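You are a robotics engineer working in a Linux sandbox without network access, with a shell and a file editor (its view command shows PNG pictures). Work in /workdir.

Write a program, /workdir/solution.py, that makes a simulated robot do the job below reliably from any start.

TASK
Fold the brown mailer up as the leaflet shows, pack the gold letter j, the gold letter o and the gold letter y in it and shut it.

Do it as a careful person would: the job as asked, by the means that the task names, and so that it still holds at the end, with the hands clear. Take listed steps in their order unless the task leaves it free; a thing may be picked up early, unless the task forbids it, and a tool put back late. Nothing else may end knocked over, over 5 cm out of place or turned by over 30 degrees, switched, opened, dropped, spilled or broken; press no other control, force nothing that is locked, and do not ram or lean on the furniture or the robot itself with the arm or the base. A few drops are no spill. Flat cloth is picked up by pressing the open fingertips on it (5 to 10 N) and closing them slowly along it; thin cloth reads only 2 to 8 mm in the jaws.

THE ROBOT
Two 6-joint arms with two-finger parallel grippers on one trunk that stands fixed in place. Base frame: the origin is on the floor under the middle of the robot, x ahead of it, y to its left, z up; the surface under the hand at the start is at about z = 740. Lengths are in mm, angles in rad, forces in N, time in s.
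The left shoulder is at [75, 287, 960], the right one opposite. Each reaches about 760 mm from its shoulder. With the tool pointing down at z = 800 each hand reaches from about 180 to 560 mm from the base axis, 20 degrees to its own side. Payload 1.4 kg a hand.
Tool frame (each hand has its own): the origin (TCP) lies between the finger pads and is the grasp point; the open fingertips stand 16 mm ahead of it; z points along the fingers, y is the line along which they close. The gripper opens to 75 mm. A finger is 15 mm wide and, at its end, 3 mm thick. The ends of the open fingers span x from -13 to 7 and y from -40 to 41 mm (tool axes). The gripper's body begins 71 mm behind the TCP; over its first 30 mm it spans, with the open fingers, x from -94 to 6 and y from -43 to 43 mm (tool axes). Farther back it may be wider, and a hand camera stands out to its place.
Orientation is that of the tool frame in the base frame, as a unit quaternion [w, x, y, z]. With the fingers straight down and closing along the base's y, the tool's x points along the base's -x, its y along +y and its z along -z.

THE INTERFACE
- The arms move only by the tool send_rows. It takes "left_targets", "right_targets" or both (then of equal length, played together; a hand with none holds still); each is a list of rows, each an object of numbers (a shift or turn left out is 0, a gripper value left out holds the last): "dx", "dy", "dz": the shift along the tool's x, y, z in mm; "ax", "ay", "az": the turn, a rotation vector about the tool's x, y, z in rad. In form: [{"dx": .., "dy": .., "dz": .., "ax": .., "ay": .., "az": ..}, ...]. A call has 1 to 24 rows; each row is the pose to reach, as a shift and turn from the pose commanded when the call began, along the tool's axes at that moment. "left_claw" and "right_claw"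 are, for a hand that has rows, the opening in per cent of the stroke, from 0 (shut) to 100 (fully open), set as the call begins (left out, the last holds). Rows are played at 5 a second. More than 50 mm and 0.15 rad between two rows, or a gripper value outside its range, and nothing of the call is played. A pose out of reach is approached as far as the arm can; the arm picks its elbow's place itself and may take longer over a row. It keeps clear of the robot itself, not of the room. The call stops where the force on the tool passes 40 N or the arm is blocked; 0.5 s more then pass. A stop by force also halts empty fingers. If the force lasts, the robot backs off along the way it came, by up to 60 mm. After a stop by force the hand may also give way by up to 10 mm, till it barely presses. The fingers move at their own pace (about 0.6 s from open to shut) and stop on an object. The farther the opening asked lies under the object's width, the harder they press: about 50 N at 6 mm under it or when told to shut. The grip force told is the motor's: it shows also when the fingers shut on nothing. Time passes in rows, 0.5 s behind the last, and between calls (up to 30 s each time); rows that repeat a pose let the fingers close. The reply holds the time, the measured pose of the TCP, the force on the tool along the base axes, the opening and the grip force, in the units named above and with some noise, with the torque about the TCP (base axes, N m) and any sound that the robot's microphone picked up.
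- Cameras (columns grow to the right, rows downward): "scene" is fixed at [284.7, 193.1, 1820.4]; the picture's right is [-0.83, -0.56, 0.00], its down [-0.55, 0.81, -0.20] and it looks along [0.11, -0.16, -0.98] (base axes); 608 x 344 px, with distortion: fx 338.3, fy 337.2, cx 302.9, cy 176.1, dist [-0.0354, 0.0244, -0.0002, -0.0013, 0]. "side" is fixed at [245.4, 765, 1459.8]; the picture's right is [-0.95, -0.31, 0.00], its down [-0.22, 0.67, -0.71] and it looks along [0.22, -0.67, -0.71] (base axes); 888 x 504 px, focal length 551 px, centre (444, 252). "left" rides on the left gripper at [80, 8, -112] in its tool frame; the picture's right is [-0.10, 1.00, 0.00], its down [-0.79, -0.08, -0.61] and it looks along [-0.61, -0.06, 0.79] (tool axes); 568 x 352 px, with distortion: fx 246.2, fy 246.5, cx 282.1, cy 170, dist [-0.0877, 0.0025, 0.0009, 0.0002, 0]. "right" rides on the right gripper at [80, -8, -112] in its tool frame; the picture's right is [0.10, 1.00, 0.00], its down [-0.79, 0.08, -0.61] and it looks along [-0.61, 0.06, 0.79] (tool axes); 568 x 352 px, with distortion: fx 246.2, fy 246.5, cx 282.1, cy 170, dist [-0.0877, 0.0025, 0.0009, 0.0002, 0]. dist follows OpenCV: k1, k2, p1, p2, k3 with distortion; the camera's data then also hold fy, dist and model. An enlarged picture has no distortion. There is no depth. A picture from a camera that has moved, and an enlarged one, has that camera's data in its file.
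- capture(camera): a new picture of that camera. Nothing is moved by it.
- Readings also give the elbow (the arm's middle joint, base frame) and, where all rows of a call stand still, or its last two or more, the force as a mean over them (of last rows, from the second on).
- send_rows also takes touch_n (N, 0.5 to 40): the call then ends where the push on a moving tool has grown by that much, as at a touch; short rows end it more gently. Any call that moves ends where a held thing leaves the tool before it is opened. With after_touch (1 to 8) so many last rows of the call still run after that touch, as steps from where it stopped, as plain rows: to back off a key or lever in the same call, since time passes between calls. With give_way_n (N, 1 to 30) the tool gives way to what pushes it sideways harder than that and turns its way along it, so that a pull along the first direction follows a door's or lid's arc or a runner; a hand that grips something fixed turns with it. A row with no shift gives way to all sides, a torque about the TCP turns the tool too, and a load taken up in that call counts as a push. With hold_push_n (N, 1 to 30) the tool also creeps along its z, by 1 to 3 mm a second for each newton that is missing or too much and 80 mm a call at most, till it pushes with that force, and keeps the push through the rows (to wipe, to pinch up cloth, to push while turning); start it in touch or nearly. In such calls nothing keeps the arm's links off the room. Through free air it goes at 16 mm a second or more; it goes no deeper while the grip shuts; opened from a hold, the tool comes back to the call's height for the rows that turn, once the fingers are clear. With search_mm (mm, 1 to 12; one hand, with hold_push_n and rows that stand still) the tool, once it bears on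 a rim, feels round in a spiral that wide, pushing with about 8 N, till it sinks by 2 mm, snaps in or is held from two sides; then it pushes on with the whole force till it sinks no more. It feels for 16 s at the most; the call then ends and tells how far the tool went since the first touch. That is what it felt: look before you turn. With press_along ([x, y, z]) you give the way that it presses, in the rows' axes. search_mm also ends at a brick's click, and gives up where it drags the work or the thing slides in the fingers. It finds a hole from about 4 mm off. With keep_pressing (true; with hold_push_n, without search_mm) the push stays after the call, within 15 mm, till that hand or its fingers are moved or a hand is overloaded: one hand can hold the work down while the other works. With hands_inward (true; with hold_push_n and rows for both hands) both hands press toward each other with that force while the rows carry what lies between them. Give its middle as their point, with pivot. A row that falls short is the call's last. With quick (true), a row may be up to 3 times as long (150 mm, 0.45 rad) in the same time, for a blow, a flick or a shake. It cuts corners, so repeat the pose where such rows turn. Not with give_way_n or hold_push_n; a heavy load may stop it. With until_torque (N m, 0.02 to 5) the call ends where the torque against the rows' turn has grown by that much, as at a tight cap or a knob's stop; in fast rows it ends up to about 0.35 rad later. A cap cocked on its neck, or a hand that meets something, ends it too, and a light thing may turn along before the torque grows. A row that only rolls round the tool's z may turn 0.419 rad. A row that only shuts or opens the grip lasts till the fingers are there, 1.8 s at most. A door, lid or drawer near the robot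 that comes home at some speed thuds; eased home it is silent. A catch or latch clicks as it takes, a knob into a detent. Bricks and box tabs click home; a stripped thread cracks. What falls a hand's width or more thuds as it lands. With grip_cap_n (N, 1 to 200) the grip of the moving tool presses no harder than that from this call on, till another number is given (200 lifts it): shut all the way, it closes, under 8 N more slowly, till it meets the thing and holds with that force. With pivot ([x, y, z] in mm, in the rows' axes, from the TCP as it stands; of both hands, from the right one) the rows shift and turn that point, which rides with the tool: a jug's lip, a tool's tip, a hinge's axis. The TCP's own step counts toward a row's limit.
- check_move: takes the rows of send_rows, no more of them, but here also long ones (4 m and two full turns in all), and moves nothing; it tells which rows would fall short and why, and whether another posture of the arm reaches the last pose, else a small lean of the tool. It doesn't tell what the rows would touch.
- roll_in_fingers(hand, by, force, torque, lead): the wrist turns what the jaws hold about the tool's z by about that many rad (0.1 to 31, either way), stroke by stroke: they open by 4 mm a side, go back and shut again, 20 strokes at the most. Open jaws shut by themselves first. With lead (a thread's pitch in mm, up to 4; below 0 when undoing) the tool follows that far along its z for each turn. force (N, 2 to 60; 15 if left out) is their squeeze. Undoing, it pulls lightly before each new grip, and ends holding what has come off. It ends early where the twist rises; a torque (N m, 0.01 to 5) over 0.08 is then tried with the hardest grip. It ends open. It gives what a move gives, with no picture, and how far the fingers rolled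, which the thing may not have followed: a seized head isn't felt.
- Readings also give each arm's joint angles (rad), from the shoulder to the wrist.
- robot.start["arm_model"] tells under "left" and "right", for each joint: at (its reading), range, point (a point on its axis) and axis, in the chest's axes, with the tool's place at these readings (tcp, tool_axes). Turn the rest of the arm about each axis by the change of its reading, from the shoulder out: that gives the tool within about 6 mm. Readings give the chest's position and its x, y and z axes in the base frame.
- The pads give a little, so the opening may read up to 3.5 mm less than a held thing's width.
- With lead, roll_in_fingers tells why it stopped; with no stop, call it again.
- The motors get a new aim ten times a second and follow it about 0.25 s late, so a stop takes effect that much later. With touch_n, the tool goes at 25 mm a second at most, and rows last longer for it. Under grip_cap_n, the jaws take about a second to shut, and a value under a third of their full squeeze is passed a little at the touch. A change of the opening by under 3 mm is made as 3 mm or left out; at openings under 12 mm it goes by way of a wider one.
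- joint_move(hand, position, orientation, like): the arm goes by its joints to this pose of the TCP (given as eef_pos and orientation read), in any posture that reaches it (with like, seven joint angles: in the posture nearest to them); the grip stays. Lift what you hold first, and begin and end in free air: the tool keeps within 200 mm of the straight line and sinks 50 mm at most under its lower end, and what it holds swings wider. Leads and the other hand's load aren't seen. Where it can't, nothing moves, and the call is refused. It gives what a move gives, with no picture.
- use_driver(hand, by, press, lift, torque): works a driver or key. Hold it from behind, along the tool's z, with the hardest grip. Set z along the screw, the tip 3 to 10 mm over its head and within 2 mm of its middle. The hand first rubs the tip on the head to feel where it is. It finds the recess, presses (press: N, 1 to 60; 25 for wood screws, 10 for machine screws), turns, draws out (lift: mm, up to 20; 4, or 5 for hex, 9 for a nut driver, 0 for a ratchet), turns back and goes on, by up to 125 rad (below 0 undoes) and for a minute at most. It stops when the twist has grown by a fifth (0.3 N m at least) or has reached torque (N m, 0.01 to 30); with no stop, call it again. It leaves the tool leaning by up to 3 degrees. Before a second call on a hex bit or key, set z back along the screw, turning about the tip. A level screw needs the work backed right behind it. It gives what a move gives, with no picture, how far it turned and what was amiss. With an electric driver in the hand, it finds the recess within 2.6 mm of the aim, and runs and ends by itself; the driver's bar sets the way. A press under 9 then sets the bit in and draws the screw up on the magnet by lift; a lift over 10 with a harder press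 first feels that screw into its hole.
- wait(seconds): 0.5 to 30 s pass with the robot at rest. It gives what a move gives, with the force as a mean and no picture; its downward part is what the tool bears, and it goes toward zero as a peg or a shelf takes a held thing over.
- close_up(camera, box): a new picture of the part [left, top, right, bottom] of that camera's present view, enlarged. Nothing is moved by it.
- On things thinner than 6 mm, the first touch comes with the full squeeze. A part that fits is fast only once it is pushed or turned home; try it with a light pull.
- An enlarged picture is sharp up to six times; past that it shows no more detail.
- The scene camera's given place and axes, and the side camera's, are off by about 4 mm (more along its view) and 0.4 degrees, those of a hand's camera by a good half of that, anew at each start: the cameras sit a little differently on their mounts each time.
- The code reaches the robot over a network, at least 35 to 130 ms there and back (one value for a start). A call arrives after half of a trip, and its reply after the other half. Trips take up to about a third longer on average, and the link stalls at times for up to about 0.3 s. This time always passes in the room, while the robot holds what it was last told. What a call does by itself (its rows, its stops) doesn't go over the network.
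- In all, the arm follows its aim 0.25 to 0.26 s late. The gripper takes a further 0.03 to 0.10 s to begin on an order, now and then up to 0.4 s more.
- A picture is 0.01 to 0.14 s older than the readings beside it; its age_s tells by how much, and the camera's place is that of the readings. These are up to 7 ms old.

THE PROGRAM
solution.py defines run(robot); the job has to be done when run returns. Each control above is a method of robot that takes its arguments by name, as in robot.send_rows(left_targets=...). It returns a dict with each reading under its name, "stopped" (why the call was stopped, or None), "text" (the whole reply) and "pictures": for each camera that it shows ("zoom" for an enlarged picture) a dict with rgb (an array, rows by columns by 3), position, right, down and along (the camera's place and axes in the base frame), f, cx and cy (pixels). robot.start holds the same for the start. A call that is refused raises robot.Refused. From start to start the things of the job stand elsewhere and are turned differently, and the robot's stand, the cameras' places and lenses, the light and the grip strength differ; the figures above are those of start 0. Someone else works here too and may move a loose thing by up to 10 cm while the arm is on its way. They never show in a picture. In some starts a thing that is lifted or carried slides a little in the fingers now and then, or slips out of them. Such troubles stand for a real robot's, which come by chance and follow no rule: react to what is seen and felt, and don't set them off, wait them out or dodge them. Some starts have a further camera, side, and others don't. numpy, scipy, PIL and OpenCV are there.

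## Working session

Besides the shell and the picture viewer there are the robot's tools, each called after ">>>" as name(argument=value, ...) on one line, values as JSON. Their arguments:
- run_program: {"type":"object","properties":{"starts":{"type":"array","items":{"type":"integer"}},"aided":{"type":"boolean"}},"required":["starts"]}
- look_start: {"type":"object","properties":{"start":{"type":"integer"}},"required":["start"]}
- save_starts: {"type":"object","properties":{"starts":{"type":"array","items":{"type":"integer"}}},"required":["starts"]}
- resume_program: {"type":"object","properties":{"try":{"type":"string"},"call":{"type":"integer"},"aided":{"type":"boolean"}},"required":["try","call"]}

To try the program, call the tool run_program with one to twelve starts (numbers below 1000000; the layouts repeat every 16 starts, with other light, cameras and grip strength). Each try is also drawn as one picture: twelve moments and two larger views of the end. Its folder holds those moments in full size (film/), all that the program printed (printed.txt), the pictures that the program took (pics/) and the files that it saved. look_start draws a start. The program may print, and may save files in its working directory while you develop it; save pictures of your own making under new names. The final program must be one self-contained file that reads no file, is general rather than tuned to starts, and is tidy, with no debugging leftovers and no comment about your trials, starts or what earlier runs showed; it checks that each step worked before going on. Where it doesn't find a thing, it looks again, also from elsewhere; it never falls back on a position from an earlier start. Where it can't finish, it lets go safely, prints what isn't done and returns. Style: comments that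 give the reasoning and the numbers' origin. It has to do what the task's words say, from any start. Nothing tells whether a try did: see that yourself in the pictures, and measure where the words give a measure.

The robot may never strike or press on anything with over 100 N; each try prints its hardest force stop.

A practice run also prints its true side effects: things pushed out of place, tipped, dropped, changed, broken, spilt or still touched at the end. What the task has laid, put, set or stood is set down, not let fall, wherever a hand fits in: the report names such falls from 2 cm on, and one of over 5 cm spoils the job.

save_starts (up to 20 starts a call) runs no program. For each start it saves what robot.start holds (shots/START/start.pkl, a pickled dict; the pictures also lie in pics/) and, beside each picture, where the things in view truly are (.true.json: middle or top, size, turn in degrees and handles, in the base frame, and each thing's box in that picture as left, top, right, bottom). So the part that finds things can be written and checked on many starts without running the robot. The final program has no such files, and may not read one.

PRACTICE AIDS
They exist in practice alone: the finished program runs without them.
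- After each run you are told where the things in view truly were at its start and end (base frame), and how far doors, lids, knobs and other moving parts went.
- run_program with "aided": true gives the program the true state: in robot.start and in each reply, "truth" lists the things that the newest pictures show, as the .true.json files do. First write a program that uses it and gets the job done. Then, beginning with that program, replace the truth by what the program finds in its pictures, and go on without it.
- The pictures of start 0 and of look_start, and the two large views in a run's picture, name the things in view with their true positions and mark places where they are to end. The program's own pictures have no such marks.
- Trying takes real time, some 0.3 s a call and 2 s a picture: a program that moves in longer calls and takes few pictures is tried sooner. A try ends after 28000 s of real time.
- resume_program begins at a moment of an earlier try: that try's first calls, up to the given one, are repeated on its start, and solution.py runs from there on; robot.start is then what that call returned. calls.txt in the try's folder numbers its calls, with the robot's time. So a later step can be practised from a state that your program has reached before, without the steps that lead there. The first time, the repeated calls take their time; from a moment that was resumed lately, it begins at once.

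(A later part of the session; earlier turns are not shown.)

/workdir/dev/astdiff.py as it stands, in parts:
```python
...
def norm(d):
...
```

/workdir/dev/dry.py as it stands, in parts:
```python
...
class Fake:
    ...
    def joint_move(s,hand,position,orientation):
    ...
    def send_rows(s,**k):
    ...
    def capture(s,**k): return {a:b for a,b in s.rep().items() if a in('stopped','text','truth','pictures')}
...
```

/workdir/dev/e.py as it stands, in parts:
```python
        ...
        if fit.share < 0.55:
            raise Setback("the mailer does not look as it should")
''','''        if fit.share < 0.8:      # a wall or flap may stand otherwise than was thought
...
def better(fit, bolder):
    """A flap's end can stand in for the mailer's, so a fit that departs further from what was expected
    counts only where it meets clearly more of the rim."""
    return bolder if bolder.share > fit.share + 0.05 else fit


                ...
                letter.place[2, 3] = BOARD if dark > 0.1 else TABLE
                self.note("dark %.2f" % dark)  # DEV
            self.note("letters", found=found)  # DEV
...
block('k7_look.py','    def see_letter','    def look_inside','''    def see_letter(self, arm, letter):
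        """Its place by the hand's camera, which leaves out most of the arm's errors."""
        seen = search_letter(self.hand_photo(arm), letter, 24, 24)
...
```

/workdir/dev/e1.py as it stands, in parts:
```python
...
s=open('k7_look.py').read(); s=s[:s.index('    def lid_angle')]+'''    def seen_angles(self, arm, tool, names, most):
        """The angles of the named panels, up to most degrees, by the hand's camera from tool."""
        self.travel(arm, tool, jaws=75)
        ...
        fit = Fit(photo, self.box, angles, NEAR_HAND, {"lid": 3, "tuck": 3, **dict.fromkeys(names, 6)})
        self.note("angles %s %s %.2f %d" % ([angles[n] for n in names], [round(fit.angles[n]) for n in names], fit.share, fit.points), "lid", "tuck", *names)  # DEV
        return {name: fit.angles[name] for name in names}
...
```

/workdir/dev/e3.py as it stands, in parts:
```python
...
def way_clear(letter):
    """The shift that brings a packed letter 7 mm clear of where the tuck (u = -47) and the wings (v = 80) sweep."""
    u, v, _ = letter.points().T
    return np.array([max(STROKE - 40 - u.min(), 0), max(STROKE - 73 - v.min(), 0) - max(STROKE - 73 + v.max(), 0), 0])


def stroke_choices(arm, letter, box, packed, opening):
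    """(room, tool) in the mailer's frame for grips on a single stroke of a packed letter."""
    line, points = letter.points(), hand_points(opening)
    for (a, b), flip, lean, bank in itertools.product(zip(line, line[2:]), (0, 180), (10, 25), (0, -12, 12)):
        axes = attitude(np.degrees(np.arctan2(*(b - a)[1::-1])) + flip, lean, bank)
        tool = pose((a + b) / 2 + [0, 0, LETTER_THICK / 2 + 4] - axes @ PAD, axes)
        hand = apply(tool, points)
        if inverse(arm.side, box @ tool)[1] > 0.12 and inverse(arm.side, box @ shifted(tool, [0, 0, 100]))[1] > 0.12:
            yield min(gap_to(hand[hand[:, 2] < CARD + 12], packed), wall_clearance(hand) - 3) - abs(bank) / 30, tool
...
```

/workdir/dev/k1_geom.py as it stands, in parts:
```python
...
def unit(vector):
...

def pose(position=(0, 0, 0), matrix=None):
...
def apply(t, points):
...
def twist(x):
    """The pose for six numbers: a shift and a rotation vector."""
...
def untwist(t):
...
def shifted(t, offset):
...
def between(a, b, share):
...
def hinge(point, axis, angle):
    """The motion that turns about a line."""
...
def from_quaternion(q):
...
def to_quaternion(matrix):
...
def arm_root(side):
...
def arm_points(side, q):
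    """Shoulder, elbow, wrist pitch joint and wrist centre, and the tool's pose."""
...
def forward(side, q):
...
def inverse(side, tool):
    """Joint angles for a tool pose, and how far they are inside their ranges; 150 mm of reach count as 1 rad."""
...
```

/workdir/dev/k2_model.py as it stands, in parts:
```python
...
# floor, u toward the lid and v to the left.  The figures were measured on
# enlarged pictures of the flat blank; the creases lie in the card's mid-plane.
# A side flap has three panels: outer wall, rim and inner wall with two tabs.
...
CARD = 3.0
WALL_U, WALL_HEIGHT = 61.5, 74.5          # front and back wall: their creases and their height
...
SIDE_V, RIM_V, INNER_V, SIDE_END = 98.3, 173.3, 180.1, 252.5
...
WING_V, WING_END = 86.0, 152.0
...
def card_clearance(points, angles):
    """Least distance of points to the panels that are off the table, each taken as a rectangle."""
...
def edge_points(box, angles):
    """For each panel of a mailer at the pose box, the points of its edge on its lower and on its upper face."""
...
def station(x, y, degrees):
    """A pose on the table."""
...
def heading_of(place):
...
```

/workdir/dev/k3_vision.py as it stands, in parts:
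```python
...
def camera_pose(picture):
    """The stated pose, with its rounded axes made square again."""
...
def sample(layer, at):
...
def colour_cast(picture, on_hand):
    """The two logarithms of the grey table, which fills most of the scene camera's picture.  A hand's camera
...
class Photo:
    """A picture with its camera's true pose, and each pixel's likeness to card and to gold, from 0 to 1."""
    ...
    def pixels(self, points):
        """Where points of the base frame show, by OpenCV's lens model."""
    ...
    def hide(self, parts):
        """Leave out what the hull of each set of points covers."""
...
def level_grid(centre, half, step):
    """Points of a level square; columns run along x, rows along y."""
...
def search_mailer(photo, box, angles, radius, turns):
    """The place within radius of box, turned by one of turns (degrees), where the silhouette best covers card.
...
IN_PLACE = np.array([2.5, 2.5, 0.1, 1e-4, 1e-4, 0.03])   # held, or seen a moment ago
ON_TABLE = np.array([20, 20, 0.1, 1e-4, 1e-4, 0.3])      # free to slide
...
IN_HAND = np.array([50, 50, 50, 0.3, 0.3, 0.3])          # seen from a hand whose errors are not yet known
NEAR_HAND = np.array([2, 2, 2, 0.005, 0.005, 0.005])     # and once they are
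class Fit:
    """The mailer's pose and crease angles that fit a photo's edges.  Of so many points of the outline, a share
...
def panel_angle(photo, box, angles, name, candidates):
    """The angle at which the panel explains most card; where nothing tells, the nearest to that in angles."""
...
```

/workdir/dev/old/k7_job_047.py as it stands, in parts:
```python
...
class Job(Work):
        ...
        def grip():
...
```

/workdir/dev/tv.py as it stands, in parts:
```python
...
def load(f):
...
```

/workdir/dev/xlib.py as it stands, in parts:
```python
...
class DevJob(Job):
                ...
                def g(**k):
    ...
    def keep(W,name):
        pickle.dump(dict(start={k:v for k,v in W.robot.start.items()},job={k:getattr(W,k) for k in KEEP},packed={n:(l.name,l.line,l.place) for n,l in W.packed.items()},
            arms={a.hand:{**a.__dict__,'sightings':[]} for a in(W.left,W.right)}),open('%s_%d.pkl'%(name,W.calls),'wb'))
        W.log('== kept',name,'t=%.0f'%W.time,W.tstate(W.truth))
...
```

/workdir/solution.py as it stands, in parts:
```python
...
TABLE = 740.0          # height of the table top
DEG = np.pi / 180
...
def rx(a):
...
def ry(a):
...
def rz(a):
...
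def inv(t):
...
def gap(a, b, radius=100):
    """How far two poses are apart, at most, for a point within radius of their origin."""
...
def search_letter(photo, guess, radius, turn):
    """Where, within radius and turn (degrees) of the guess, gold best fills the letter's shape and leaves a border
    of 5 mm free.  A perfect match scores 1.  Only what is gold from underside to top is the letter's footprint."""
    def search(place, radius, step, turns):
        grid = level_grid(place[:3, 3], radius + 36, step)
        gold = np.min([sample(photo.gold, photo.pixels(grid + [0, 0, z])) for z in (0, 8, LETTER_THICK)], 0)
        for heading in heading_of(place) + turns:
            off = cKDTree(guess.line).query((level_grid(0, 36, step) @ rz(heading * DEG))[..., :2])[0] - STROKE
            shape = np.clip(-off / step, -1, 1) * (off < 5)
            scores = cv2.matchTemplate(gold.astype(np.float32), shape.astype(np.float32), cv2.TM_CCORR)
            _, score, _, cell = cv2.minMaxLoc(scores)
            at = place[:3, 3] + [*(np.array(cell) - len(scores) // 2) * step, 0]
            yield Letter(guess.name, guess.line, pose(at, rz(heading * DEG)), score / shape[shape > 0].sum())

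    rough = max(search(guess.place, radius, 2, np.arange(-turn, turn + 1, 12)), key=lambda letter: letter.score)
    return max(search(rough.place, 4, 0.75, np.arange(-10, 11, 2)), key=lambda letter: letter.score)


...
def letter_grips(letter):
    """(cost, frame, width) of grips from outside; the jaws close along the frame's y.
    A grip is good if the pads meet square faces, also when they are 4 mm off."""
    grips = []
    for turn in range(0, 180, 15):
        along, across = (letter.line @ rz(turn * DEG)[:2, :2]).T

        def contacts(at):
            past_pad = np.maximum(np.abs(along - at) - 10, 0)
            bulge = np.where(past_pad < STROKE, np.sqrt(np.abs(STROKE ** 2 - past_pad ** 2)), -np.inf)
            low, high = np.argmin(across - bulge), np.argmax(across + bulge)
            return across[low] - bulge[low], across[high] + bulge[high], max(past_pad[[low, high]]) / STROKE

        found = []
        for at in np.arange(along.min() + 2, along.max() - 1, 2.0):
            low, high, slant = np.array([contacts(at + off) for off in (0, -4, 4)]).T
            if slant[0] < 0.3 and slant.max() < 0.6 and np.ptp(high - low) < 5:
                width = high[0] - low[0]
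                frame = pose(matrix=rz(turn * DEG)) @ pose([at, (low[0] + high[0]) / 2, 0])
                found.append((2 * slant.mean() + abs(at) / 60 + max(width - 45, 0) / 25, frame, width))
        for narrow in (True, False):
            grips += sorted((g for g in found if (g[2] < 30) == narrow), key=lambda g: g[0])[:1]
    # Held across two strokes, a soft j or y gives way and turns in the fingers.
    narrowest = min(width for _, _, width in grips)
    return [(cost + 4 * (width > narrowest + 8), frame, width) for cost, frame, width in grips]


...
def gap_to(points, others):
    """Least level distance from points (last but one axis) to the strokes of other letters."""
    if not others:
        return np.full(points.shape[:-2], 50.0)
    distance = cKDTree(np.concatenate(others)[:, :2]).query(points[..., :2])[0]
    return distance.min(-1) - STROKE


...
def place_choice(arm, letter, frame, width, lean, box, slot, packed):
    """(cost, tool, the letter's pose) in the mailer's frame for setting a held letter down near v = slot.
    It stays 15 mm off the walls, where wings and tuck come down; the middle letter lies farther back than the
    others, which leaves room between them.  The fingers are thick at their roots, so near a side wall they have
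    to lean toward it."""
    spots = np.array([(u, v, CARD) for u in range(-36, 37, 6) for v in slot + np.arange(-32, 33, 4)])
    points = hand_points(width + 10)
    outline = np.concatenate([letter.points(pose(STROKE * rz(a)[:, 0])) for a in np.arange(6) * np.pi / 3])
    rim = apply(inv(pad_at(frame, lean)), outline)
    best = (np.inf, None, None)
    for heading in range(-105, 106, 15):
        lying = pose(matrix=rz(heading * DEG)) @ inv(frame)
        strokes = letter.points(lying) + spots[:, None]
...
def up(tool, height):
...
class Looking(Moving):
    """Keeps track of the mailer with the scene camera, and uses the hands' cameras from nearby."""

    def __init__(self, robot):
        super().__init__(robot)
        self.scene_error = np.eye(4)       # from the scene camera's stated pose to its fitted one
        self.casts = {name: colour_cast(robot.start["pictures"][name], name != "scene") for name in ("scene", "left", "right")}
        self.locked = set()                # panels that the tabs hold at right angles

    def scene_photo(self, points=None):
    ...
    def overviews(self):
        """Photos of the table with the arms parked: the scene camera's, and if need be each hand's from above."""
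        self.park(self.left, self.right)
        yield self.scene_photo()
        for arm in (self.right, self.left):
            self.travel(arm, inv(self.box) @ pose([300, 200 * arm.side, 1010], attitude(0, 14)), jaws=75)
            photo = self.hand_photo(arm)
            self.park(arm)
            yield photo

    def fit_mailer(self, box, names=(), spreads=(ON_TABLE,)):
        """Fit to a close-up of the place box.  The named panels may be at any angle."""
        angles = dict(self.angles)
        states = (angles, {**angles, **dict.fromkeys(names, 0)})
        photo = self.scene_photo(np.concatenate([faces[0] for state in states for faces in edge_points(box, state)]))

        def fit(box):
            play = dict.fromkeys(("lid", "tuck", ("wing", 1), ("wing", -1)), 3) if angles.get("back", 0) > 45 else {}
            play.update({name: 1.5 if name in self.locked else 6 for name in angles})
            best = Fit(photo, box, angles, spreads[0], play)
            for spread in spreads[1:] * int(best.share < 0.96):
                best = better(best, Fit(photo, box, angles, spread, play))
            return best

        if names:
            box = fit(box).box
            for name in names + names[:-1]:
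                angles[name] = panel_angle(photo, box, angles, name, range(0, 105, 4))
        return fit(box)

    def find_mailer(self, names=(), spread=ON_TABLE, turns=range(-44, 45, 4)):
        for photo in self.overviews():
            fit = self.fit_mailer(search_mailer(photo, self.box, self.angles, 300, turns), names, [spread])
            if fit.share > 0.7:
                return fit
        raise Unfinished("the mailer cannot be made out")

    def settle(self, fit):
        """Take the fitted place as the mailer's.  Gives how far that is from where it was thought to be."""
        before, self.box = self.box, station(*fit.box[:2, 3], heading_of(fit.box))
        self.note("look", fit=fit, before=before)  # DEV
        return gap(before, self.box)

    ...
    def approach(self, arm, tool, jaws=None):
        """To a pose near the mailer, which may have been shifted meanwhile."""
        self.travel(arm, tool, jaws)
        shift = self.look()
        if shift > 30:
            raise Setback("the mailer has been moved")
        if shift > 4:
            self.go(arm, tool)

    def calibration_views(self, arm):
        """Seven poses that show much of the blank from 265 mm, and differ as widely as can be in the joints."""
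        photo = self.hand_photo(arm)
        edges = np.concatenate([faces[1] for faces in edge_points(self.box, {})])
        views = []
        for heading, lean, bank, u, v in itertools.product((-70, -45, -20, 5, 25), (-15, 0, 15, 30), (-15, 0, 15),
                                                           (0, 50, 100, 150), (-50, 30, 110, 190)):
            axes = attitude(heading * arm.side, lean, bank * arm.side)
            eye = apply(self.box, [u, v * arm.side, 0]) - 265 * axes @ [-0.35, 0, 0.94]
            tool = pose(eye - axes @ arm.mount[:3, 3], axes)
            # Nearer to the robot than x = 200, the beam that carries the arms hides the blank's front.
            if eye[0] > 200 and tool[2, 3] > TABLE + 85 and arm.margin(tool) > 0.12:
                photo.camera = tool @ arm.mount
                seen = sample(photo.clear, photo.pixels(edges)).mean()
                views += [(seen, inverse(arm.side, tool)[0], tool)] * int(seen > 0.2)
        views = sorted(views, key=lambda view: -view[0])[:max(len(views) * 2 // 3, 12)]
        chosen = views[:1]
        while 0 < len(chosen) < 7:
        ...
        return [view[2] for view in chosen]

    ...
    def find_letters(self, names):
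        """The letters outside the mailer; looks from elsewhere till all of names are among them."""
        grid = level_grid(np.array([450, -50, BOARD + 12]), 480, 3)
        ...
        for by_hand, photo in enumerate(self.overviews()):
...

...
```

```bash
cd /workdir/dev; cat > k4_arm.py <<'E'
from k3_vision import *  # DEV

# --------------------------------------------------------------------------
# The hand's shape, from the stated sizes and from pictures of it.  A finger is
# a wedge: straight on the camera's side (+x) and slanted on the other.
# --------------------------------------------------------------------------

FINGERTIP = 16.0                       # ahead of the TCP
DOWN = np.diag([-1.0, 1.0, -1.0])      # fingers down, closing along y, camera toward the robot


def attitude(heading, lean=0.0, bank=0.0):
    """Tool axes from degrees: the heading of the fingers' slanted edge, the fingertips' lean
    toward that heading, and their lean to the left of it."""
    return rz(heading * DEG) @ rx(bank * DEG) @ ry(-lean * DEG) @ DOWN


def tip_at(point, axes, x=0.0, y=0.0):
    """The tool's pose that puts the fingertips' point (x, y in tool axes) at a place."""
    return pose(np.asarray(point, float) - axes @ [x, y, FINGERTIP], axes)


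def backed_off(tool, distance):
    return tool @ pose([0, 0, -distance])


def hand_points(opening):
    """Points on the hand's edges (tool axes): fingers, slide, motor, and the camera on its stick."""
    points = []
    for z in np.arange(FINGERTIP, -69, -8.4):
        thick = max(3 + 0.152 * (FINGERTIP - z), 6.5 - 0.44 * (z + 7))
        slanted = max(-6 - 1.24 * (FINGERTIP - z), -94)
        points += [[x, s * (opening / 2 + y), z]
                   for x in (slanted, slanted / 2, 7) for y in (0, thick) for s in (1, -1)]
    points += [[x, y, -76] for x in (-94, -44, 6) for y in (-45, 0, 45)]
    points += [[-44 + 32 * np.cos(a), 32 * np.sin(a), z] for a in np.arange(8) * np.pi / 4 for z in (-110, -160, -210)]
    points += [[x, y, z] for x in (20, 36, 53, 70, 86, 102) for y in (-20, 20) for z in (-105, -135)]
    return np.array(points)


def finger_parts(tool, opening):
    """Sets of points whose hulls cover the slide and each finger, with 2 mm to spare."""
    hand = hand_points(opening)
    _, y, z = hand.T
    return [apply(tool, np.r_[hand[part] + [0, 2, 2], hand[part] + [0, -2, 2]])
            for part in ((z < -55) & (z > -80), (y > 0) & (z > -70), (y < 0) & (z > -70))]


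def arm_parts(side, read, tool, opening):
    """Sets of points whose hulls cover the links, the fingers with their slide, the motor, and the camera."""
    ball = np.array([unit(v) for v in itertools.product((-1, 0, 1), repeat=3) if any(v)])
    joints = arm_points(side, inverse(side, read)[0])[0]
    hand = hand_points(opening)
    groups = (hand[:, 2] > -80, (hand[:, 2] < -70) & (hand[:, 0] < 10), hand[:, 0] > 10)
    return ([np.r_[a + 58 * ball, b + 58 * ball] for a, b in zip(joints, joints[1:] + [apply(tool, [-44, 0, -215])])]
            + [(apply(tool, hand[group])[:, None] + 10 * ball).reshape(-1, 3) for group in groups])


def beam_clearance(side, tool):
    """Distance to spare before the robot stops the hand at the beam that carries the arms (x < 140, z = 800 to 850).
    The four balls (centre and radius) are fitted to the answers of check_move."""
    balls = np.array([[85, 18 * side, -150, 53], [-6, -45, -49, 57], [-6, 45, -49, 57], [-55, 13 * side, -59, 113]])
    at = apply(tool, balls[:, :3])
    return (np.hypot(np.maximum(at[:, 0] - 140, 0), np.maximum(np.abs(at[:, 2] - 825) - 25, 0)) - balls[:, 3]).min()


def wrist_clearance(one, other):
    """Distance to spare before the robot stops the two wrists, which check_move keeps 135 mm apart."""
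    axis = [[-46, 0, z] for z in (-160, -178, -195)]
    return np.linalg.norm(apply(one, axis)[:, None] - apply(other, axis), axis=2).min() - 135


# --------------------------------------------------------------------------
# Where a hand truly is.  The motors' readings are off by an offset in each
# joint, a shift and tilt of the arm's root and some sag under the hand's
# weight; the camera also sits a little off on its mount.  The spreads cover
# the stated 2 to 6 degrees; the means are the arm's sag as its camera shows it.
# --------------------------------------------------------------------------

ERROR_MEAN = np.r_[np.zeros(10), -0.015, 0.006, 0.011, 0.010, np.zeros(6)]
ERROR_SPREAD = np.r_[0.012, 0.012, 0.03, 0.06, 0.03, 0.04,      # joint offsets
                     15, 5, 4, 0.008, 0.008,                    # the root's shift, and its tilt about x and y
                     0.005, 0.005, 0.005,                       # sag of elbow and wrist, in rad per N m
                     2.5, 2.5, 2.5, 0.004, 0.004, 0.004]        # the camera's mount
STIFFNESS = np.array([85.0, 85.0, 80.0, 12.0, 12.0, 11.0])      # N m per rad: the joints' give against felt force


def sag_torques(side, q):
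    """Gravity's torque (N m) on elbow, wrist pitch and wrist yaw, from rough link masses in kg."""
    points, tool = arm_points(side, q)
    pitch_axis = rz(q[0])[:, 1]
    yaw_axis = rz(q[0]) @ ry(q[1] + q[2] + q[3])[:, 0]
    masses = [((points[1] + points[2]) / 2, 0.85), ((points[2] + points[3]) / 2, 0.46),
              (apply(tool, [-44, 0, -131]), 0.35), (apply(tool, [-40, 0, -95]), 0.55)]
    return np.array([sum(-9.81e-3 * kg * (axis[0] * (at - joint)[1] - axis[1] * (at - joint)[0])
                         for at, kg in masses[k:])
                     for k, (axis, joint) in enumerate(zip((pitch_axis, pitch_axis, yaw_axis), points[1:]))])


def true_tool(side, errors, read):
    """The tool's true pose for a pose as it is read."""
    q = inverse(side, read)[0]
    bent = q + errors[:6]
    bent[2:5] += errors[11:14] * sag_torques(side, q)
    root = pose(arm_root(side))
    return root @ twist(np.r_[errors[6:11], 0]) @ inv(root) @ forward(side, bent) @ inv(forward(side, q)) @ read


def pressed(side, tool, force, point):
    """The pose to command so that the soft arm, held at tool, pushes with force at point.  Each joint is led
    by its torque over its stiffness, so the hand neither drifts nor tilts under the load."""
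    q = inverse(side, tool)[0]
    here = forward(side, q)
    local = apply(inv(here), point)
    torques = np.array([(apply(forward(side, q + 1e-5 * step), local) - point) @ force / 1e-2 for step in np.eye(6)])
    give = torques / STIFFNESS
    lead = untwist(inv(here) @ forward(side, q + give))
    # An arm that is about 100 mm or 0.3 rad short of its command counts as blocked: at long reach press less.
    give /= max(1, np.linalg.norm(lead[:3]) / 88, np.linalg.norm(lead[3:]) / 0.26)
    return forward(side, q + give) @ inv(here) @ tool


class Arm:
    """One arm's readings, its last command, and the errors that turn either into a true pose."""

    def __init__(self, hand, first_reply):
        self.hand, self.side = hand, 1 if hand == "left" else -1
        self.errors = ERROR_MEAN.copy()
        self.sightings = []
        self.adrift = True                 # whether the commanded pose is known only roughly
        self.take(first_reply)
        self.command = self.read.copy()
        self.mount = inv(self.read) @ camera_pose(first_reply["pictures"][hand])

    def take(self, reply):
        self.read = pose(reply[self.hand + "_eef_pos"], from_quaternion(reply[self.hand + "_orientation"]))
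        self.force = np.array(reply[self.hand + "_wrist_force"], float)  # DEV
        self.width = reply[self.hand + "_width"]

    @property
    def tool(self):
        return true_tool(self.side, self.errors, self.read)

    @property
    def aim(self):
        return true_tool(self.side, self.errors, self.command)

    def reading_for(self, tool):
        """The inverse of true_tool.  The errors change slowly with the pose, so a few corrections do."""
        read = tool
        for _ in range(4):
            read = twist(untwist(tool @ inv(true_tool(self.side, self.errors, read)) @ read))
        return read

    def margin(self, tool):
        """Room to the nearest limit: of a joint in rad, or of the beam in units of 150 mm."""
        read = self.reading_for(tool)
        return min(inverse(self.side, read)[1], beam_clearance(self.side, read) / 150)

    def swing_path(self, here, there):
        """Poses after here up to there, evenly spaced in the joints, so that none is out of range."""
        first, last = (inverse(self.side, self.reading_for(tool))[0] for tool in (here, there))
        shares = np.linspace(0, 1, int(np.abs(last - first).max() / 0.25) + 2)[1:-1]
        reads = [forward(self.side, first + share * (last - first)) for share in shares]
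        return [true_tool(self.side, self.errors, read) for read in reads] + [there]

    def camera(self, picture, errors=None):
        """True pose of the hand's camera when it took the picture."""
        errors = self.errors if errors is None else errors
        return true_tool(self.side, errors, camera_pose(picture) @ inv(self.mount)) @ self.mount @ twist(errors[14:])

    def add_sighting(self, photo, box, fit):
        """Refit the errors to all views of the mailer so far.  It lies at box; the photo shows it as in fit."""
        scatter = np.diag([0.55, 0.55, 0.45, 0.0015, 0.0015, 0.0015]) ** 2      # play in the joints
        weight = np.linalg.cholesky(np.linalg.inv(np.linalg.inv(fit.information) + scatter)).T
        self.sightings.append((photo.picture, box, inv(fit.box) @ photo.camera, weight))

        def misfit(x):
            errors = ERROR_MEAN + x * ERROR_SPREAD
            return np.concatenate([x] + [weight @ untwist(seen @ inv(self.camera(picture, errors)) @ box)
                                         for picture, box, seen, weight in self.sightings])

        so_far = (self.errors - ERROR_MEAN) / ERROR_SPREAD
        found = least_squares(misfit, so_far, loss="soft_l1", f_scale=2.5, max_nfev=6)
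        self.errors = ERROR_MEAN + found.x * ERROR_SPREAD


# --------------------------------------------------------------------------
# The calls that move the arms.
# --------------------------------------------------------------------------

class Unfinished(Exception):
    """A step did not work and cannot be made good."""


class Setback(Exception):
    """A step went wrong, but may be done again."""


def expect(condition, trouble):
    if not condition:
        raise Setback(trouble)


def spaced(poses, speed):
    """Rows after the first pose, five a second, at speed (mm/s; 1 rad counts as 160 mm)
    and just inside a row's limits of 50 mm and 0.15 rad."""
    rows = []
    for last, goal in zip(poses, poses[1:]):
        step = untwist(inv(last) @ goal)
        count = int(np.ceil(max(1, np.linalg.norm(step[:3]) / min(speed / 5, 47),
                                np.linalg.norm(step[3:]) / min(speed / 800, 0.14))))
        rows += [between(last, goal, (k + 1) / count) for k in range(count)]
    return rows


class Hands:
    """Moves both arms through true poses; keeps the commanded poses that rows count from."""

    def __init__(self, robot):
        self.robot = robot
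        self.left, self.right = Arm("left", robot.start), Arm("right", robot.start)
        self.clicks = self.stops = 0

    def other(self, arm):
        return self.right if arm is self.left else self.left

    def take(self, reply):
        """Note a reply.  Any stop sets the commands of both arms back to about where they are."""
        self.left.take(reply)
        self.right.take(reply)
        self.reply = reply  # DEV
        self.clicks += str(reply.get("heard", "")).count("click")
        if reply["stopped"]:
            for arm in (self.left, self.right):
                arm.command, arm.adrift = arm.read, True
        return reply

    def jump(self, arm, tool):
        """By the joints.  Afterwards the commanded pose is known exactly, whatever it was before."""
        read = arm.reading_for(tool)
        try:
            reply = self.robot.joint_move(hand=arm.hand, position=read[:3, 3].tolist(),
                                          orientation=to_quaternion(read[:3, :3]))
        except self.robot.Refused as refusal:
            raise Setback(f"the {arm.hand} arm cannot get there: {refusal}") from refusal
        arm.command, arm.adrift = read, False
        self.take(reply)

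    def play(self, arm, rows, **options):
        """One call.  Gives the number of rows that are done with."""
        steps = [untwist(inv(arm.command) @ row).tolist() for row in rows]
        options[arm.hand + "_targets"] = [dict(zip(("dx", "dy", "dz", "ax", "ay", "az"), step)) for step in steps]
        poses, arm.command = [arm.command] + rows, rows[-1]
        reply = self.take(self.robot.send_rows(**options))
        if reply["stopped"]:
            # Card often slips from fingers that only guide it; a grip that matters is checked by its width.
            if "left the tool" not in reply["stopped"]:
                self.stops += 1
            return int(re.search(r"stopped in row (\d+)", reply["text"]).group(1)) - 1
        short = re.search(r"row (\d+): [^;]*; short by ([\d.]+) mm and ([\d.]+) rad", reply["text"])
        if not short:
            return len(rows)
        # A row that falls short ends the call, somewhere on the way to that row.
        row, missing = int(short[1]), float(short[2]) + 100 * float(short[3])
        arm.command = between(poses[row], poses[row - 1], min(missing / (gap(poses[row], poses[row - 1]) + 1e-6), 1))
        arm.adrift = True
        if missing > 22:      # less is no more than the lead of a light press
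            raise Setback(f"a pose was out of the {arm.hand} arm's reach")
        return row

    def move(self, arm, tools, speed, jaws=None, rest=0, **options):
        """Through true poses at speed (mm/s), with the jaws' opening in mm and so many still rows at the end."""
        rows = [arm.reading_for(tool) for tool in spaced([arm.aim] + tools + tools[-1:] * rest, speed)]
        if jaws is not None:
            options[arm.hand + "_claw"] = float(np.clip(jaws / 0.75, 0, 100))
        other, stops = self.other(arm), self.stops
        while rows:
            push = other.command
            rows[:1] = spaced([arm.command, rows[0]], np.inf if self.stops == stops else 40)
            rows = rows[self.play(arm, rows[:24], **options):]
            # A stop slackens both arms: the other one takes up its push again.
            if other.command is not push and gap(push, other.read, 0) > 10:
                self.play(other, spaced([other.command, push], 150))
            # One stop may be the jolt of a first touch, and the move goes on slowly.  A second one is an obstacle.
            expect(self.stops < stops + 2, f"the {arm.hand} hand is blocked")

E
cat > k5_letters.py <<'E'
from k4_arm import *  # DEV

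# --------------------------------------------------------------------------
# The letters: soft, flat prisms whose strokes have round ends.  Their centre
# lines were measured on enlarged pictures; a letter's frame is on its underside.
# --------------------------------------------------------------------------

LETTER_THICK, STROKE = 16.0, 7.7       # STROKE is half a stroke's width


def centre_line(corners):
    return np.concatenate([np.linspace(a, b, int(np.hypot(*np.subtract(a, b)) / 1.2) + 2)
                           for a, b in zip(corners, corners[1:])])


LETTERS = {                            # in the order in which they are packed
    "j": centre_line([(14.3, 20.8), (14.3, -8), (12, -15), (7, -19.5), (0, -20.8), (-7, -19.5), (-12, -15),
                      (-14.3, -9)]),
    "o": centre_line([(14.8 * np.cos(a), 20.8 * np.sin(a)) for a in np.linspace(0, 2 * np.pi, 25)]),
    "y": centre_line([(0, -20.8), (0, -0.5), (14.8, 20.8), (0, -0.5), (-14.8, 20.8)]),
}
PAD = np.array([-3.5, 0, 8.5])         # middle of the part of a finger that meets a letter (tool axes)

# frame is where the pads hold the letter, take the tool as it closes on it; both are in the letter's frame.
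Grip = collections.namedtuple("Grip", "cost arm frame width lean take")


class Letter:
    def __init__(self, name, line, place, score=0.0):
        self.name, self.line, self.place, self.score = name, line, place, score

    def points(self, place=None):
        """Its centre line, at its own or at another place."""
        return apply(self.place if place is None else place, np.pad(self.line[::3], ((0, 0), (0, 1))))


def search_letter(photo, guess, radius, turn):
    """Where, within radius and turn (degrees) of the guess, gold best fills the letter's shape and leaves a border
    of 5 mm free; that reaches 36 mm from its middle.  A perfect match scores 1.
    Only what is gold from underside to top is the letter's footprint."""
    def search(place, radius, step, turns):
        grid = level_grid(place[:3, 3], radius + 36, step)
        gold = np.min([sample(photo.gold, photo.pixels(grid + [0, 0, z])) for z in (0, 8, LETTER_THICK)], 0)
        for heading in heading_of(place) + turns:
            off = cKDTree(guess.line).query((level_grid(0, 36, step) @ rz(heading * DEG))[..., :2])[0] - STROKE
            shape = np.clip(-off / step, -1, 1) * (off < 5)
            scores = cv2.matchTemplate(gold.astype(np.float32), shape.astype(np.float32), cv2.TM_CCORR)
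            _, score, _, cell = cv2.minMaxLoc(scores)
            at = place[:3, 3] + [*(np.array(cell) - len(scores) // 2) * step, 0]
            yield Letter(guess.name, guess.line, pose(at, rz(heading * DEG)), score / shape[shape > 0].sum())

    rough = max(search(guess.place, radius, 2, np.arange(-turn, turn + 1, 12)), key=lambda letter: letter.score)
    return max(search(rough.place, 4, 0.75, np.arange(-10, 11, 2)), key=lambda letter: letter.score)


def read_letters(views, radius, least):
    """The letters that score over least near some spots.  views: (photo, spot).  The best matches take their
    places first, since a j also fits much of an o.  A j may lie on its face."""
    shapes = [*LETTERS.items(), ("j", LETTERS["j"] * [-1, 1])]
    matches = [search_letter(photo, Letter(name, line, pose(spot)), radius, 180)
               for photo, spot in views for name, line in shapes]
    found = {}
    for letter in sorted(matches, key=lambda letter: -letter.score):
        if letter.score > least and all(gap(letter.place, other.place, 0) > 20 for other in found.values()):
            found.setdefault(letter.name, letter)
    return found


# Grips and places are ranked by a cost.  One unit is a small drawback, such as 30 degrees more of lean or 4 mm
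# less of room; four units are a way that is taken only for want of a better one.

def letter_grips(letter):
    """(cost, frame, width) of grips from outside; the jaws close along the frame's y.
    A grip is good if the pads, 20 mm long at that height, meet square faces, also when they are 4 mm off."""
    grips = []
    for turn in range(0, 180, 15):
        along, across = (letter.line @ rz(turn * DEG)[:2, :2]).T

        def contacts(at):
            past_pad = np.maximum(np.abs(along - at) - 10, 0)
            bulge = np.where(past_pad < STROKE, np.sqrt(np.abs(STROKE ** 2 - past_pad ** 2)), -np.inf)
            low, high = np.argmin(across - bulge), np.argmax(across + bulge)
            return across[low] - bulge[low], across[high] + bulge[high], max(past_pad[[low, high]]) / STROKE

        found = []
        for at in np.arange(along.min() + 2, along.max() - 1, 2.0):
            low, high, slant = np.array([contacts(at + off) for off in (0, -4, 4)]).T
            if slant[0] < 0.3 and slant.max() < 0.6 and np.ptp(high - low) < 5:
                width = high[0] - low[0]
                frame = pose(matrix=rz(turn * DEG)) @ pose([at, (low[0] + high[0]) / 2, 0])
                found.append((2 * slant.mean() + abs(at) / 60 + max(width - 45, 0) / 25, frame, width))
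        for narrow in (True, False):
            grips += sorted((g for g in found if (g[2] < 30) == narrow), key=lambda g: g[0])[:1]
    # Held across two strokes, a soft j or y gives way and turns in the fingers.
    narrowest = min(width for _, _, width in grips)
    return [(cost + 4 * (width > 1.18 * narrowest), frame, width) for cost, frame, width in grips]


def wall_clearance(points):
    """Least distance of points (mailer's frame; last but one axis) to the open box.
    The slabs are its front, its sides, its back with lid and tuck, and the wings."""
    points = np.abs(points) * [0, 1, 0] + points * [1, 0, 1]
    slabs = (([-63, 0, 0], [-60, 100, 78]), ([-63, 90, 0], [63, 100, 78]), ([60, 0, 0], [63, 90, 266]),
             ([60, 0, 78], [63, WING_END, 192]))
    return np.min([np.linalg.norm(np.maximum(np.maximum(low - points, points - high), 0), axis=-1).min(-1)
                   for low, high in slabs], 0)


def gap_to(points, others):
    """Least level distance from points (last but one axis) to the strokes of other letters."""
    if not others:
        return np.full(points.shape[:-2], 50.0)
    distance = cKDTree(np.concatenate(others)[:, :2]).query(points[..., :2])[0]
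    return distance.min(-1) - STROKE


def pad_at(frame, lean):
    """The tool's pose with the pads on a letter, 2 mm above half its height so that the tips clear the ground."""
    axes = attitude(0, lean)
    return frame @ pose([0, 0, LETTER_THICK / 2 + 2] - axes @ PAD, axes)


def pick_choices(arm, letter, box, others):
    """The grips with which the arm can take a letter from 95 mm back, best first.  It may come at a single stroke
    15 degrees askew: the closing jaws turn that square.  Past a lean of 46 degrees the camera would touch the table."""
    choices = []
    for (cost, frame, width), flip in itertools.product(letter_grips(letter), (0, np.pi)):
        frame, points = frame @ pose(matrix=rz(flip)), hand_points(min(width + 22, 75))
        for lean in (5, 15, 25, 33, 40, 46):
            for skew in (0, 15, -15) if width < 18 else (0,):
                take = pad_at(frame @ pose(matrix=rz(skew * DEG)), lean)
                tool = letter.place @ take
                if inverse(arm.side, tool)[1] < 0:
                    continue
                room, placed = min(arm.margin(t) for t in (tool, backed_off(tool, 95))), apply(tool, points)
                free = min(gap_to(placed[placed[:, 2] < letter.place[2, 3] + LETTER_THICK + 3], others),
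                           *(wall_clearance(apply(inv(box) @ backed_off(tool, d), points)) - 6 for d in (0, 50, 95)))
                if room > 0.02 and free > 2:
                    extra = abs(skew) / 20 + abs(lean - 25) / 30 + max(0.15 - room, 0) * 10 + max(8 - free, 0) / 4
                    choices.append(Grip(cost + extra, arm, frame, width, lean, take))
                    break
    return sorted(choices, key=lambda grip: grip.cost)


def place_choice(letter, grip, box, slot, packed):
    """(cost, tool, the letter's pose) in the mailer's frame for setting a held letter down near v = slot.
    It should stay 15 mm off the walls, where wings and tuck come down, and 8 mm off the other letters; the middle
    one lies farther back than those, which makes room.  The hand should stay 14 mm off the card; as the fingers
    are thick at their roots, near a side wall they have to lean toward it."""
    _, arm, frame, width, lean, _ = grip
    spots = np.array([(u, v, CARD) for u in range(-36, 37, 6) for v in slot + np.arange(-32, 33, 4)])
    points = hand_points(width + 10)
    outline = np.concatenate([letter.points(pose(STROKE * rz(a)[:, 0])) for a in np.arange(6) * np.pi / 3])
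    held = apply(inv(pad_at(frame, lean)), outline)
    best = (np.inf, None, None)
    for heading in range(-105, 106, 15):
        lying = pose(matrix=rz(heading * DEG)) @ inv(frame)
        strokes = letter.points(lying) + spots[:, None]
        inside = np.min([strokes[..., 0] + 60, 66 - strokes[..., 0], 90 - np.abs(strokes[..., 1])], 0).min(1) - STROKE
        cost = (np.maximum(15 - inside, 0) / 2 + np.maximum(8 - gap_to(strokes, packed) + STROKE, 0) / 3
                + (((lying[:2, 3] + spots[:, :2] - [-10 if slot else 26, slot]) / [20, 7]) ** 2).sum(1))
        good = np.argsort(cost)[:50]
        for tilt, bank in itertools.product((0, -8, 8, -16, 16), (0, 9, 17, 25) if slot else (0, -9, 9)):
            axes = attitude(heading, lean + tilt, bank * np.sign(slot + 1))
            tool = pose(-axes @ PAD, axes)
            lowest = apply(tool, held)[:, 2].argmin()      # let go, the letter settles about this point
            tool[:2, 3] += (apply(lying, outline[lowest]) - apply(tool, held[lowest]))[:2]
            tool[2, 3] -= apply(tool, np.r_[held, points[:12]])[:, 2].min()
            slanted = (tilt ** 2 + bank ** 2) / 20 ** 2
            if cost[good[0]] + slanted > best[0] or inverse(arm.side, box @ shifted(tool, [0, slot, 0]))[1] < -0.2:
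                continue
            hand = apply(tool, points) + spots[good, None]
            low = hand[:, hand[0, :, 2] < CARD + LETTER_THICK + 3]
            total = (cost[good] + slanted + np.maximum(14 - wall_clearance(hand), 0) ** 2 / 16
                     + np.maximum(6 - gap_to(low, packed), 0) / 2)
            for k in np.argsort(total)[:8]:
                if total[k] >= best[0]:
                    break
                there = shifted(tool, spots[good[k]])
                room = min(inverse(arm.side, box @ up(there, z))[1] for z in (0, 100))
                price = total[k] + max(0.2 - room, 0) * 12
                if room > 0.08 and price < best[0]:
                    best = (price, there, shifted(lying, spots[good[k]]))
    return best


def way_clear(letter):
    """The shift that brings a packed letter 7 mm clear of where the tuck (u = -47) and the wings (v = 80) sweep."""
    u, v, _ = letter.points().T
    return np.array([max(STROKE - 40 - u.min(), 0), max(STROKE - 73 - v.min(), 0) - max(STROKE - 73 + v.max(), 0), 0])


def stroke_choices(arm, letter, box, packed, opening):
    """(room, tool) in the mailer's frame for grips on a single stroke of a packed letter.
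    The soft letters may be brushed, so they count as 8 mm farther off than the card."""
    line, points = letter.points(), hand_points(opening)
    for (a, b), flip, lean, bank in itertools.product(zip(line, line[2:]), (0, 180), (10, 20, 30), (0, -12, 12)):
        axes = attitude(np.degrees(np.arctan2(*(b - a)[1::-1])) + flip, lean, bank)
        tool = pose((a + b) / 2 + [0, 0, LETTER_THICK / 2 + 4] - axes @ PAD, axes)
        hand = apply(tool, points)
        if all(inverse(arm.side, box @ up(tool, z))[1] > 0.12 for z in (0, 100)):
            yield min(gap_to(hand[hand[:, 2] < CARD + 12], packed) + 8, wall_clearance(hand)) - abs(bank) / 30, tool

E
cat > k6_work.py <<'E'
from k5_letters import *  # DEV

# --------------------------------------------------------------------------
# Motions of the hands, given in the mailer's frame.
# --------------------------------------------------------------------------

FULL_GRIP = 200        # the value that lifts a cap on the grip; under a cap, empty jaws move slowly


def parking_place(arm):
    """Beside the table, where the scene camera sees past the arm."""
    return pose([170, 540 * arm.side, 1000], attitude(50 * arm.side))


class Moving:
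    """Knows where the mailer is and how it is folded, and moves the hands round it."""

    def __init__(self, robot):
        self.robot, self.hands = robot, Hands(robot)
        self.left, self.right = self.hands.left, self.hands.right
        self.box = station(400, 50, 0)     # the middle of the table, round which the mailer is first sought
        self.angles = {}                   # of the creases that have been folded
        self.note = lambda *a, **k: None  # DEV

    def go(self, arm, tools, speed=100.0, jaws=None, **options):
        """In straight lines through one pose or a list of them."""
        tools = tools if isinstance(tools, list) else [tools]
        self.hands.move(arm, [self.box @ tool for tool in tools], speed, jaws, **options)

    def where(self, arm):
        return inv(self.box) @ arm.tool

    def aimed(self, arm):
        return inv(self.box) @ arm.aim

    def bearing(self, arm, tool, newtons, point=None, sideways=(0, 0, 0)):
        """The pose to command so that the hand stays at tool and bears down with that force, at a point or else
        at the fingertips.  sideways is a further force, as a share of that one."""
        tool = self.box @ tool
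        point = apply(tool, [0, 0, FINGERTIP]) if point is None else apply(self.box, point)
        force = newtons * self.box[:3, :3] @ (np.array([0, 0, -1]) + sideways)
        return inv(self.box) @ pressed(arm.side, tool, force, point)

    def follow(self, arm, steps, speed=50.0, slack=np.zeros(3)):
        """steps: (tool, force on the work, its point, jaws).  The joints' friction and the card's stiffness are known
        only roughly, so most of what the hand falls short by is added to the next step, up to 14 mm: a few newtons."""
        for tool, force, point, jaws in steps:
            command = self.bearing(arm, tool, 1, point, force + np.array([0, 0, 1]))
            self.go(arm, shifted(command, slack), speed, jaws, rest=1)
            slack = np.clip(slack + 0.8 * (tool[:3, 3] - self.where(arm)[:3, 3]), -14, 14)
            if jaws: self.note("follow %s" % slack.round(), "box", "lid", "tuck")  # DEV
        return slack

    def reach(self, arm, tools, speed=90):
        """Through poses in free air, closer than the joints' friction allows at one go."""
        return self.follow(arm, [(tool, np.zeros(3), None, None) for tool in tools], speed)

    def choose(self, arm, choices, plan, enough=0.15):
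        """The first choice whose planned poses all leave the arm enough room, or else the one that leaves most."""
        other = self.hands.other(arm).aim
        best = (-np.inf, None)
        for choice in choices:
            room = min(min(arm.margin(self.box @ tool), wrist_clearance(self.box @ tool, other) / 150)
                       for tool in plan(choice))
            best = max(best, (room, choice), key=lambda entry: entry[0])
            if room > enough:
                break
        return best[1]

    def clearance(self, arm, tool, opening, load):
        """Distance from the hand at tool, with the points of its load, to raised panels, other hand and table."""
        other = self.hands.other(arm)
        points = apply(tool, np.r_[hand_points(opening), load])
        to_hand = cKDTree(apply(self.where(other), hand_points(other.width))).query(points)[0].min() - 6
        return min(card_clearance(points, self.angles), to_hand, points[:, 2].min(),
                   wrist_clearance(tool, self.where(other)) + 10)

    def travel(self, arm, tool, jaws=None, load=np.zeros((0, 3)), speed=220):
        """Through free air, by the first of some ways round that keeps the hand 15 mm off everything,
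        or, near the ends, no closer than it is there.  The jaws shut on leaving, or open on arrival."""
        here = self.aimed(arm)
        ends = [(end[:3, 3], self.clearance(arm, end, arm.width, load) - 3) for end in (here, tool)]

        def spare(place):
            wanted = min(15, *(room + 0.15 * np.linalg.norm(place[:3, 3] - at) for at, room in ends))
            return self.clearance(arm, place, arm.width, load) - wanted

        # Either end may be left upward, toward the arm's own side or toward the robot; short detours come first.
        detours = [(0, 0, 0), (0, 0, 40), (0, 80, 0), (0, 0, 90), (0, 100, 50), (-60, 0, 50), (0, 190, 0),
                   (-60, 130, 60), (0, 0, 150), (0, 190, 90), (-60, 260, 40)]
        offsets = [np.multiply(detour, [1, arm.side, 1]) for detour in detours]
        ways = []
        for i, k in sorted(itertools.product(range(len(offsets)), repeat=2), key=sum):
            stops = [self.box @ t for t in (here, shifted(here, offsets[i]), shifted(tool, offsets[k]), tool)]
            if min(arm.margin(stop) for stop in stops[1:3]) < min(0.03, arm.margin(stops[0]), arm.margin(stops[3])):
                continue
            path = stops[:2] + arm.swing_path(*stops[1:3]) + stops[3:]
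            on_the_way = [between(a, b, share) for a, b in zip(path, path[1:])
                          for share in np.linspace(0, 1, int(gap(a, b, 0) / 14) + 2)[1:]]
            ways.append((min(spare(inv(self.box) @ place) for place in on_the_way), path))
            if ways[-1][0] >= 0:
                break
        _, path = max(ways, key=lambda way: way[0])
        self.note("travel", room=_, a=ends[0][1], b=ends[1][1], tried=len(ways))  # DEV
        shutting = jaws is not None and jaws < arm.width
        self.hands.move(arm, path[1:], speed, **({"jaws": jaws, "grip_cap_n": FULL_GRIP} if shutting else {}))
        if arm.adrift:
            self.hands.jump(arm, path[-1])
        if jaws is not None and not shutting:
            self.go(arm, tool, jaws=jaws, grip_cap_n=FULL_GRIP)

    def park(self, *arms):
        for arm in arms:
            if gap(arm.aim, parking_place(arm)) > 40:
                self.travel(arm, inv(self.box) @ parking_place(arm))

    def lift_off(self, arm, height=90):
        """Straight up.  Where that is beyond the wrist's travel, the fingers lean away from the shoulder."""
        here = self.where(arm)
        goal, axis = up(here, height), unit(np.cross(here[:3, 3] - apply(inv(self.box), arm_root(arm.side)), [0, 0, 1]))

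        def plan(lean):
            return [hinge(goal[:3, 3], axis, lean * DEG) @ goal]

        self.go(arm, [up(here, 4)] + plan(self.choose(arm, (0, 6, 12, 18, 26, 34), plan, 0.03)), 150)

    def retreat(self):
        """Ease every push, let go, and rise over the flaps, which may spring up to 160 mm, before going aside.
        The first 30 mm go slowly: walls that spring open at once would tip the mailer over."""
        for arm in (self.left, self.right):
            if gap(arm.aim, parking_place(arm)) > 40:
                with contextlib.suppress(Setback):
                    self.go(arm, self.where(arm), 60)
                    self.go(arm, self.where(arm), jaws=arm.width + 20 * (arm.width > 1), grip_cap_n=FULL_GRIP, rest=2)
                    self.go(arm, up(self.where(arm), 30), 20)
                    self.lift_off(arm, max(200 - self.where(arm)[2, 3], 50))
        for arm in (self.left, self.right):
            try:
                self.park(arm)
            except Setback:
                self.hands.jump(arm, parking_place(arm))

E
cat > k7_look.py <<'E'
from k6_work import *  # DEV

# --------------------------------------------------------------------------
# Looking.  A good fit meets over 0.9 of the mailer's outline; brown furniture
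# behind it or a panel at another angle takes 0.1 to 0.3 off that.  A letter in
# plain view scores over 0.8, one that is half hidden or tilted about 0.6.
# --------------------------------------------------------------------------

BOARD = TABLE + 9      # top of the board that the letters lie on


def better(fit, bolder):
    """A flap's end can stand in for the mailer's, so a fit that departs further from what was expected
    counts only where it meets clearly more of the outline."""
    return bolder if bolder.share > fit.share + 0.05 else fit


class Looking(Moving):
    """Keeps track of the mailer with the scene camera, and uses the hands' cameras from nearby."""

    def __init__(self, robot):
        super().__init__(robot)
        self.scene_error = np.eye(4)       # from the scene camera's stated pose to its fitted one
        self.casts = {name: colour_cast(robot.start["pictures"][name], name != "scene")
                      for name in ("scene", "left", "right")}
        self.locked = set()                # panels that the tabs hold at right angles

    def scene_photo(self, points=None):
        """The whole scene, or the part with these points enlarged, with a border of 14 pixels."""
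        if points is None:
            picture = self.robot.capture(camera="scene")["pictures"]["scene"]
        else:
            whole = self.robot.start["pictures"]["scene"]
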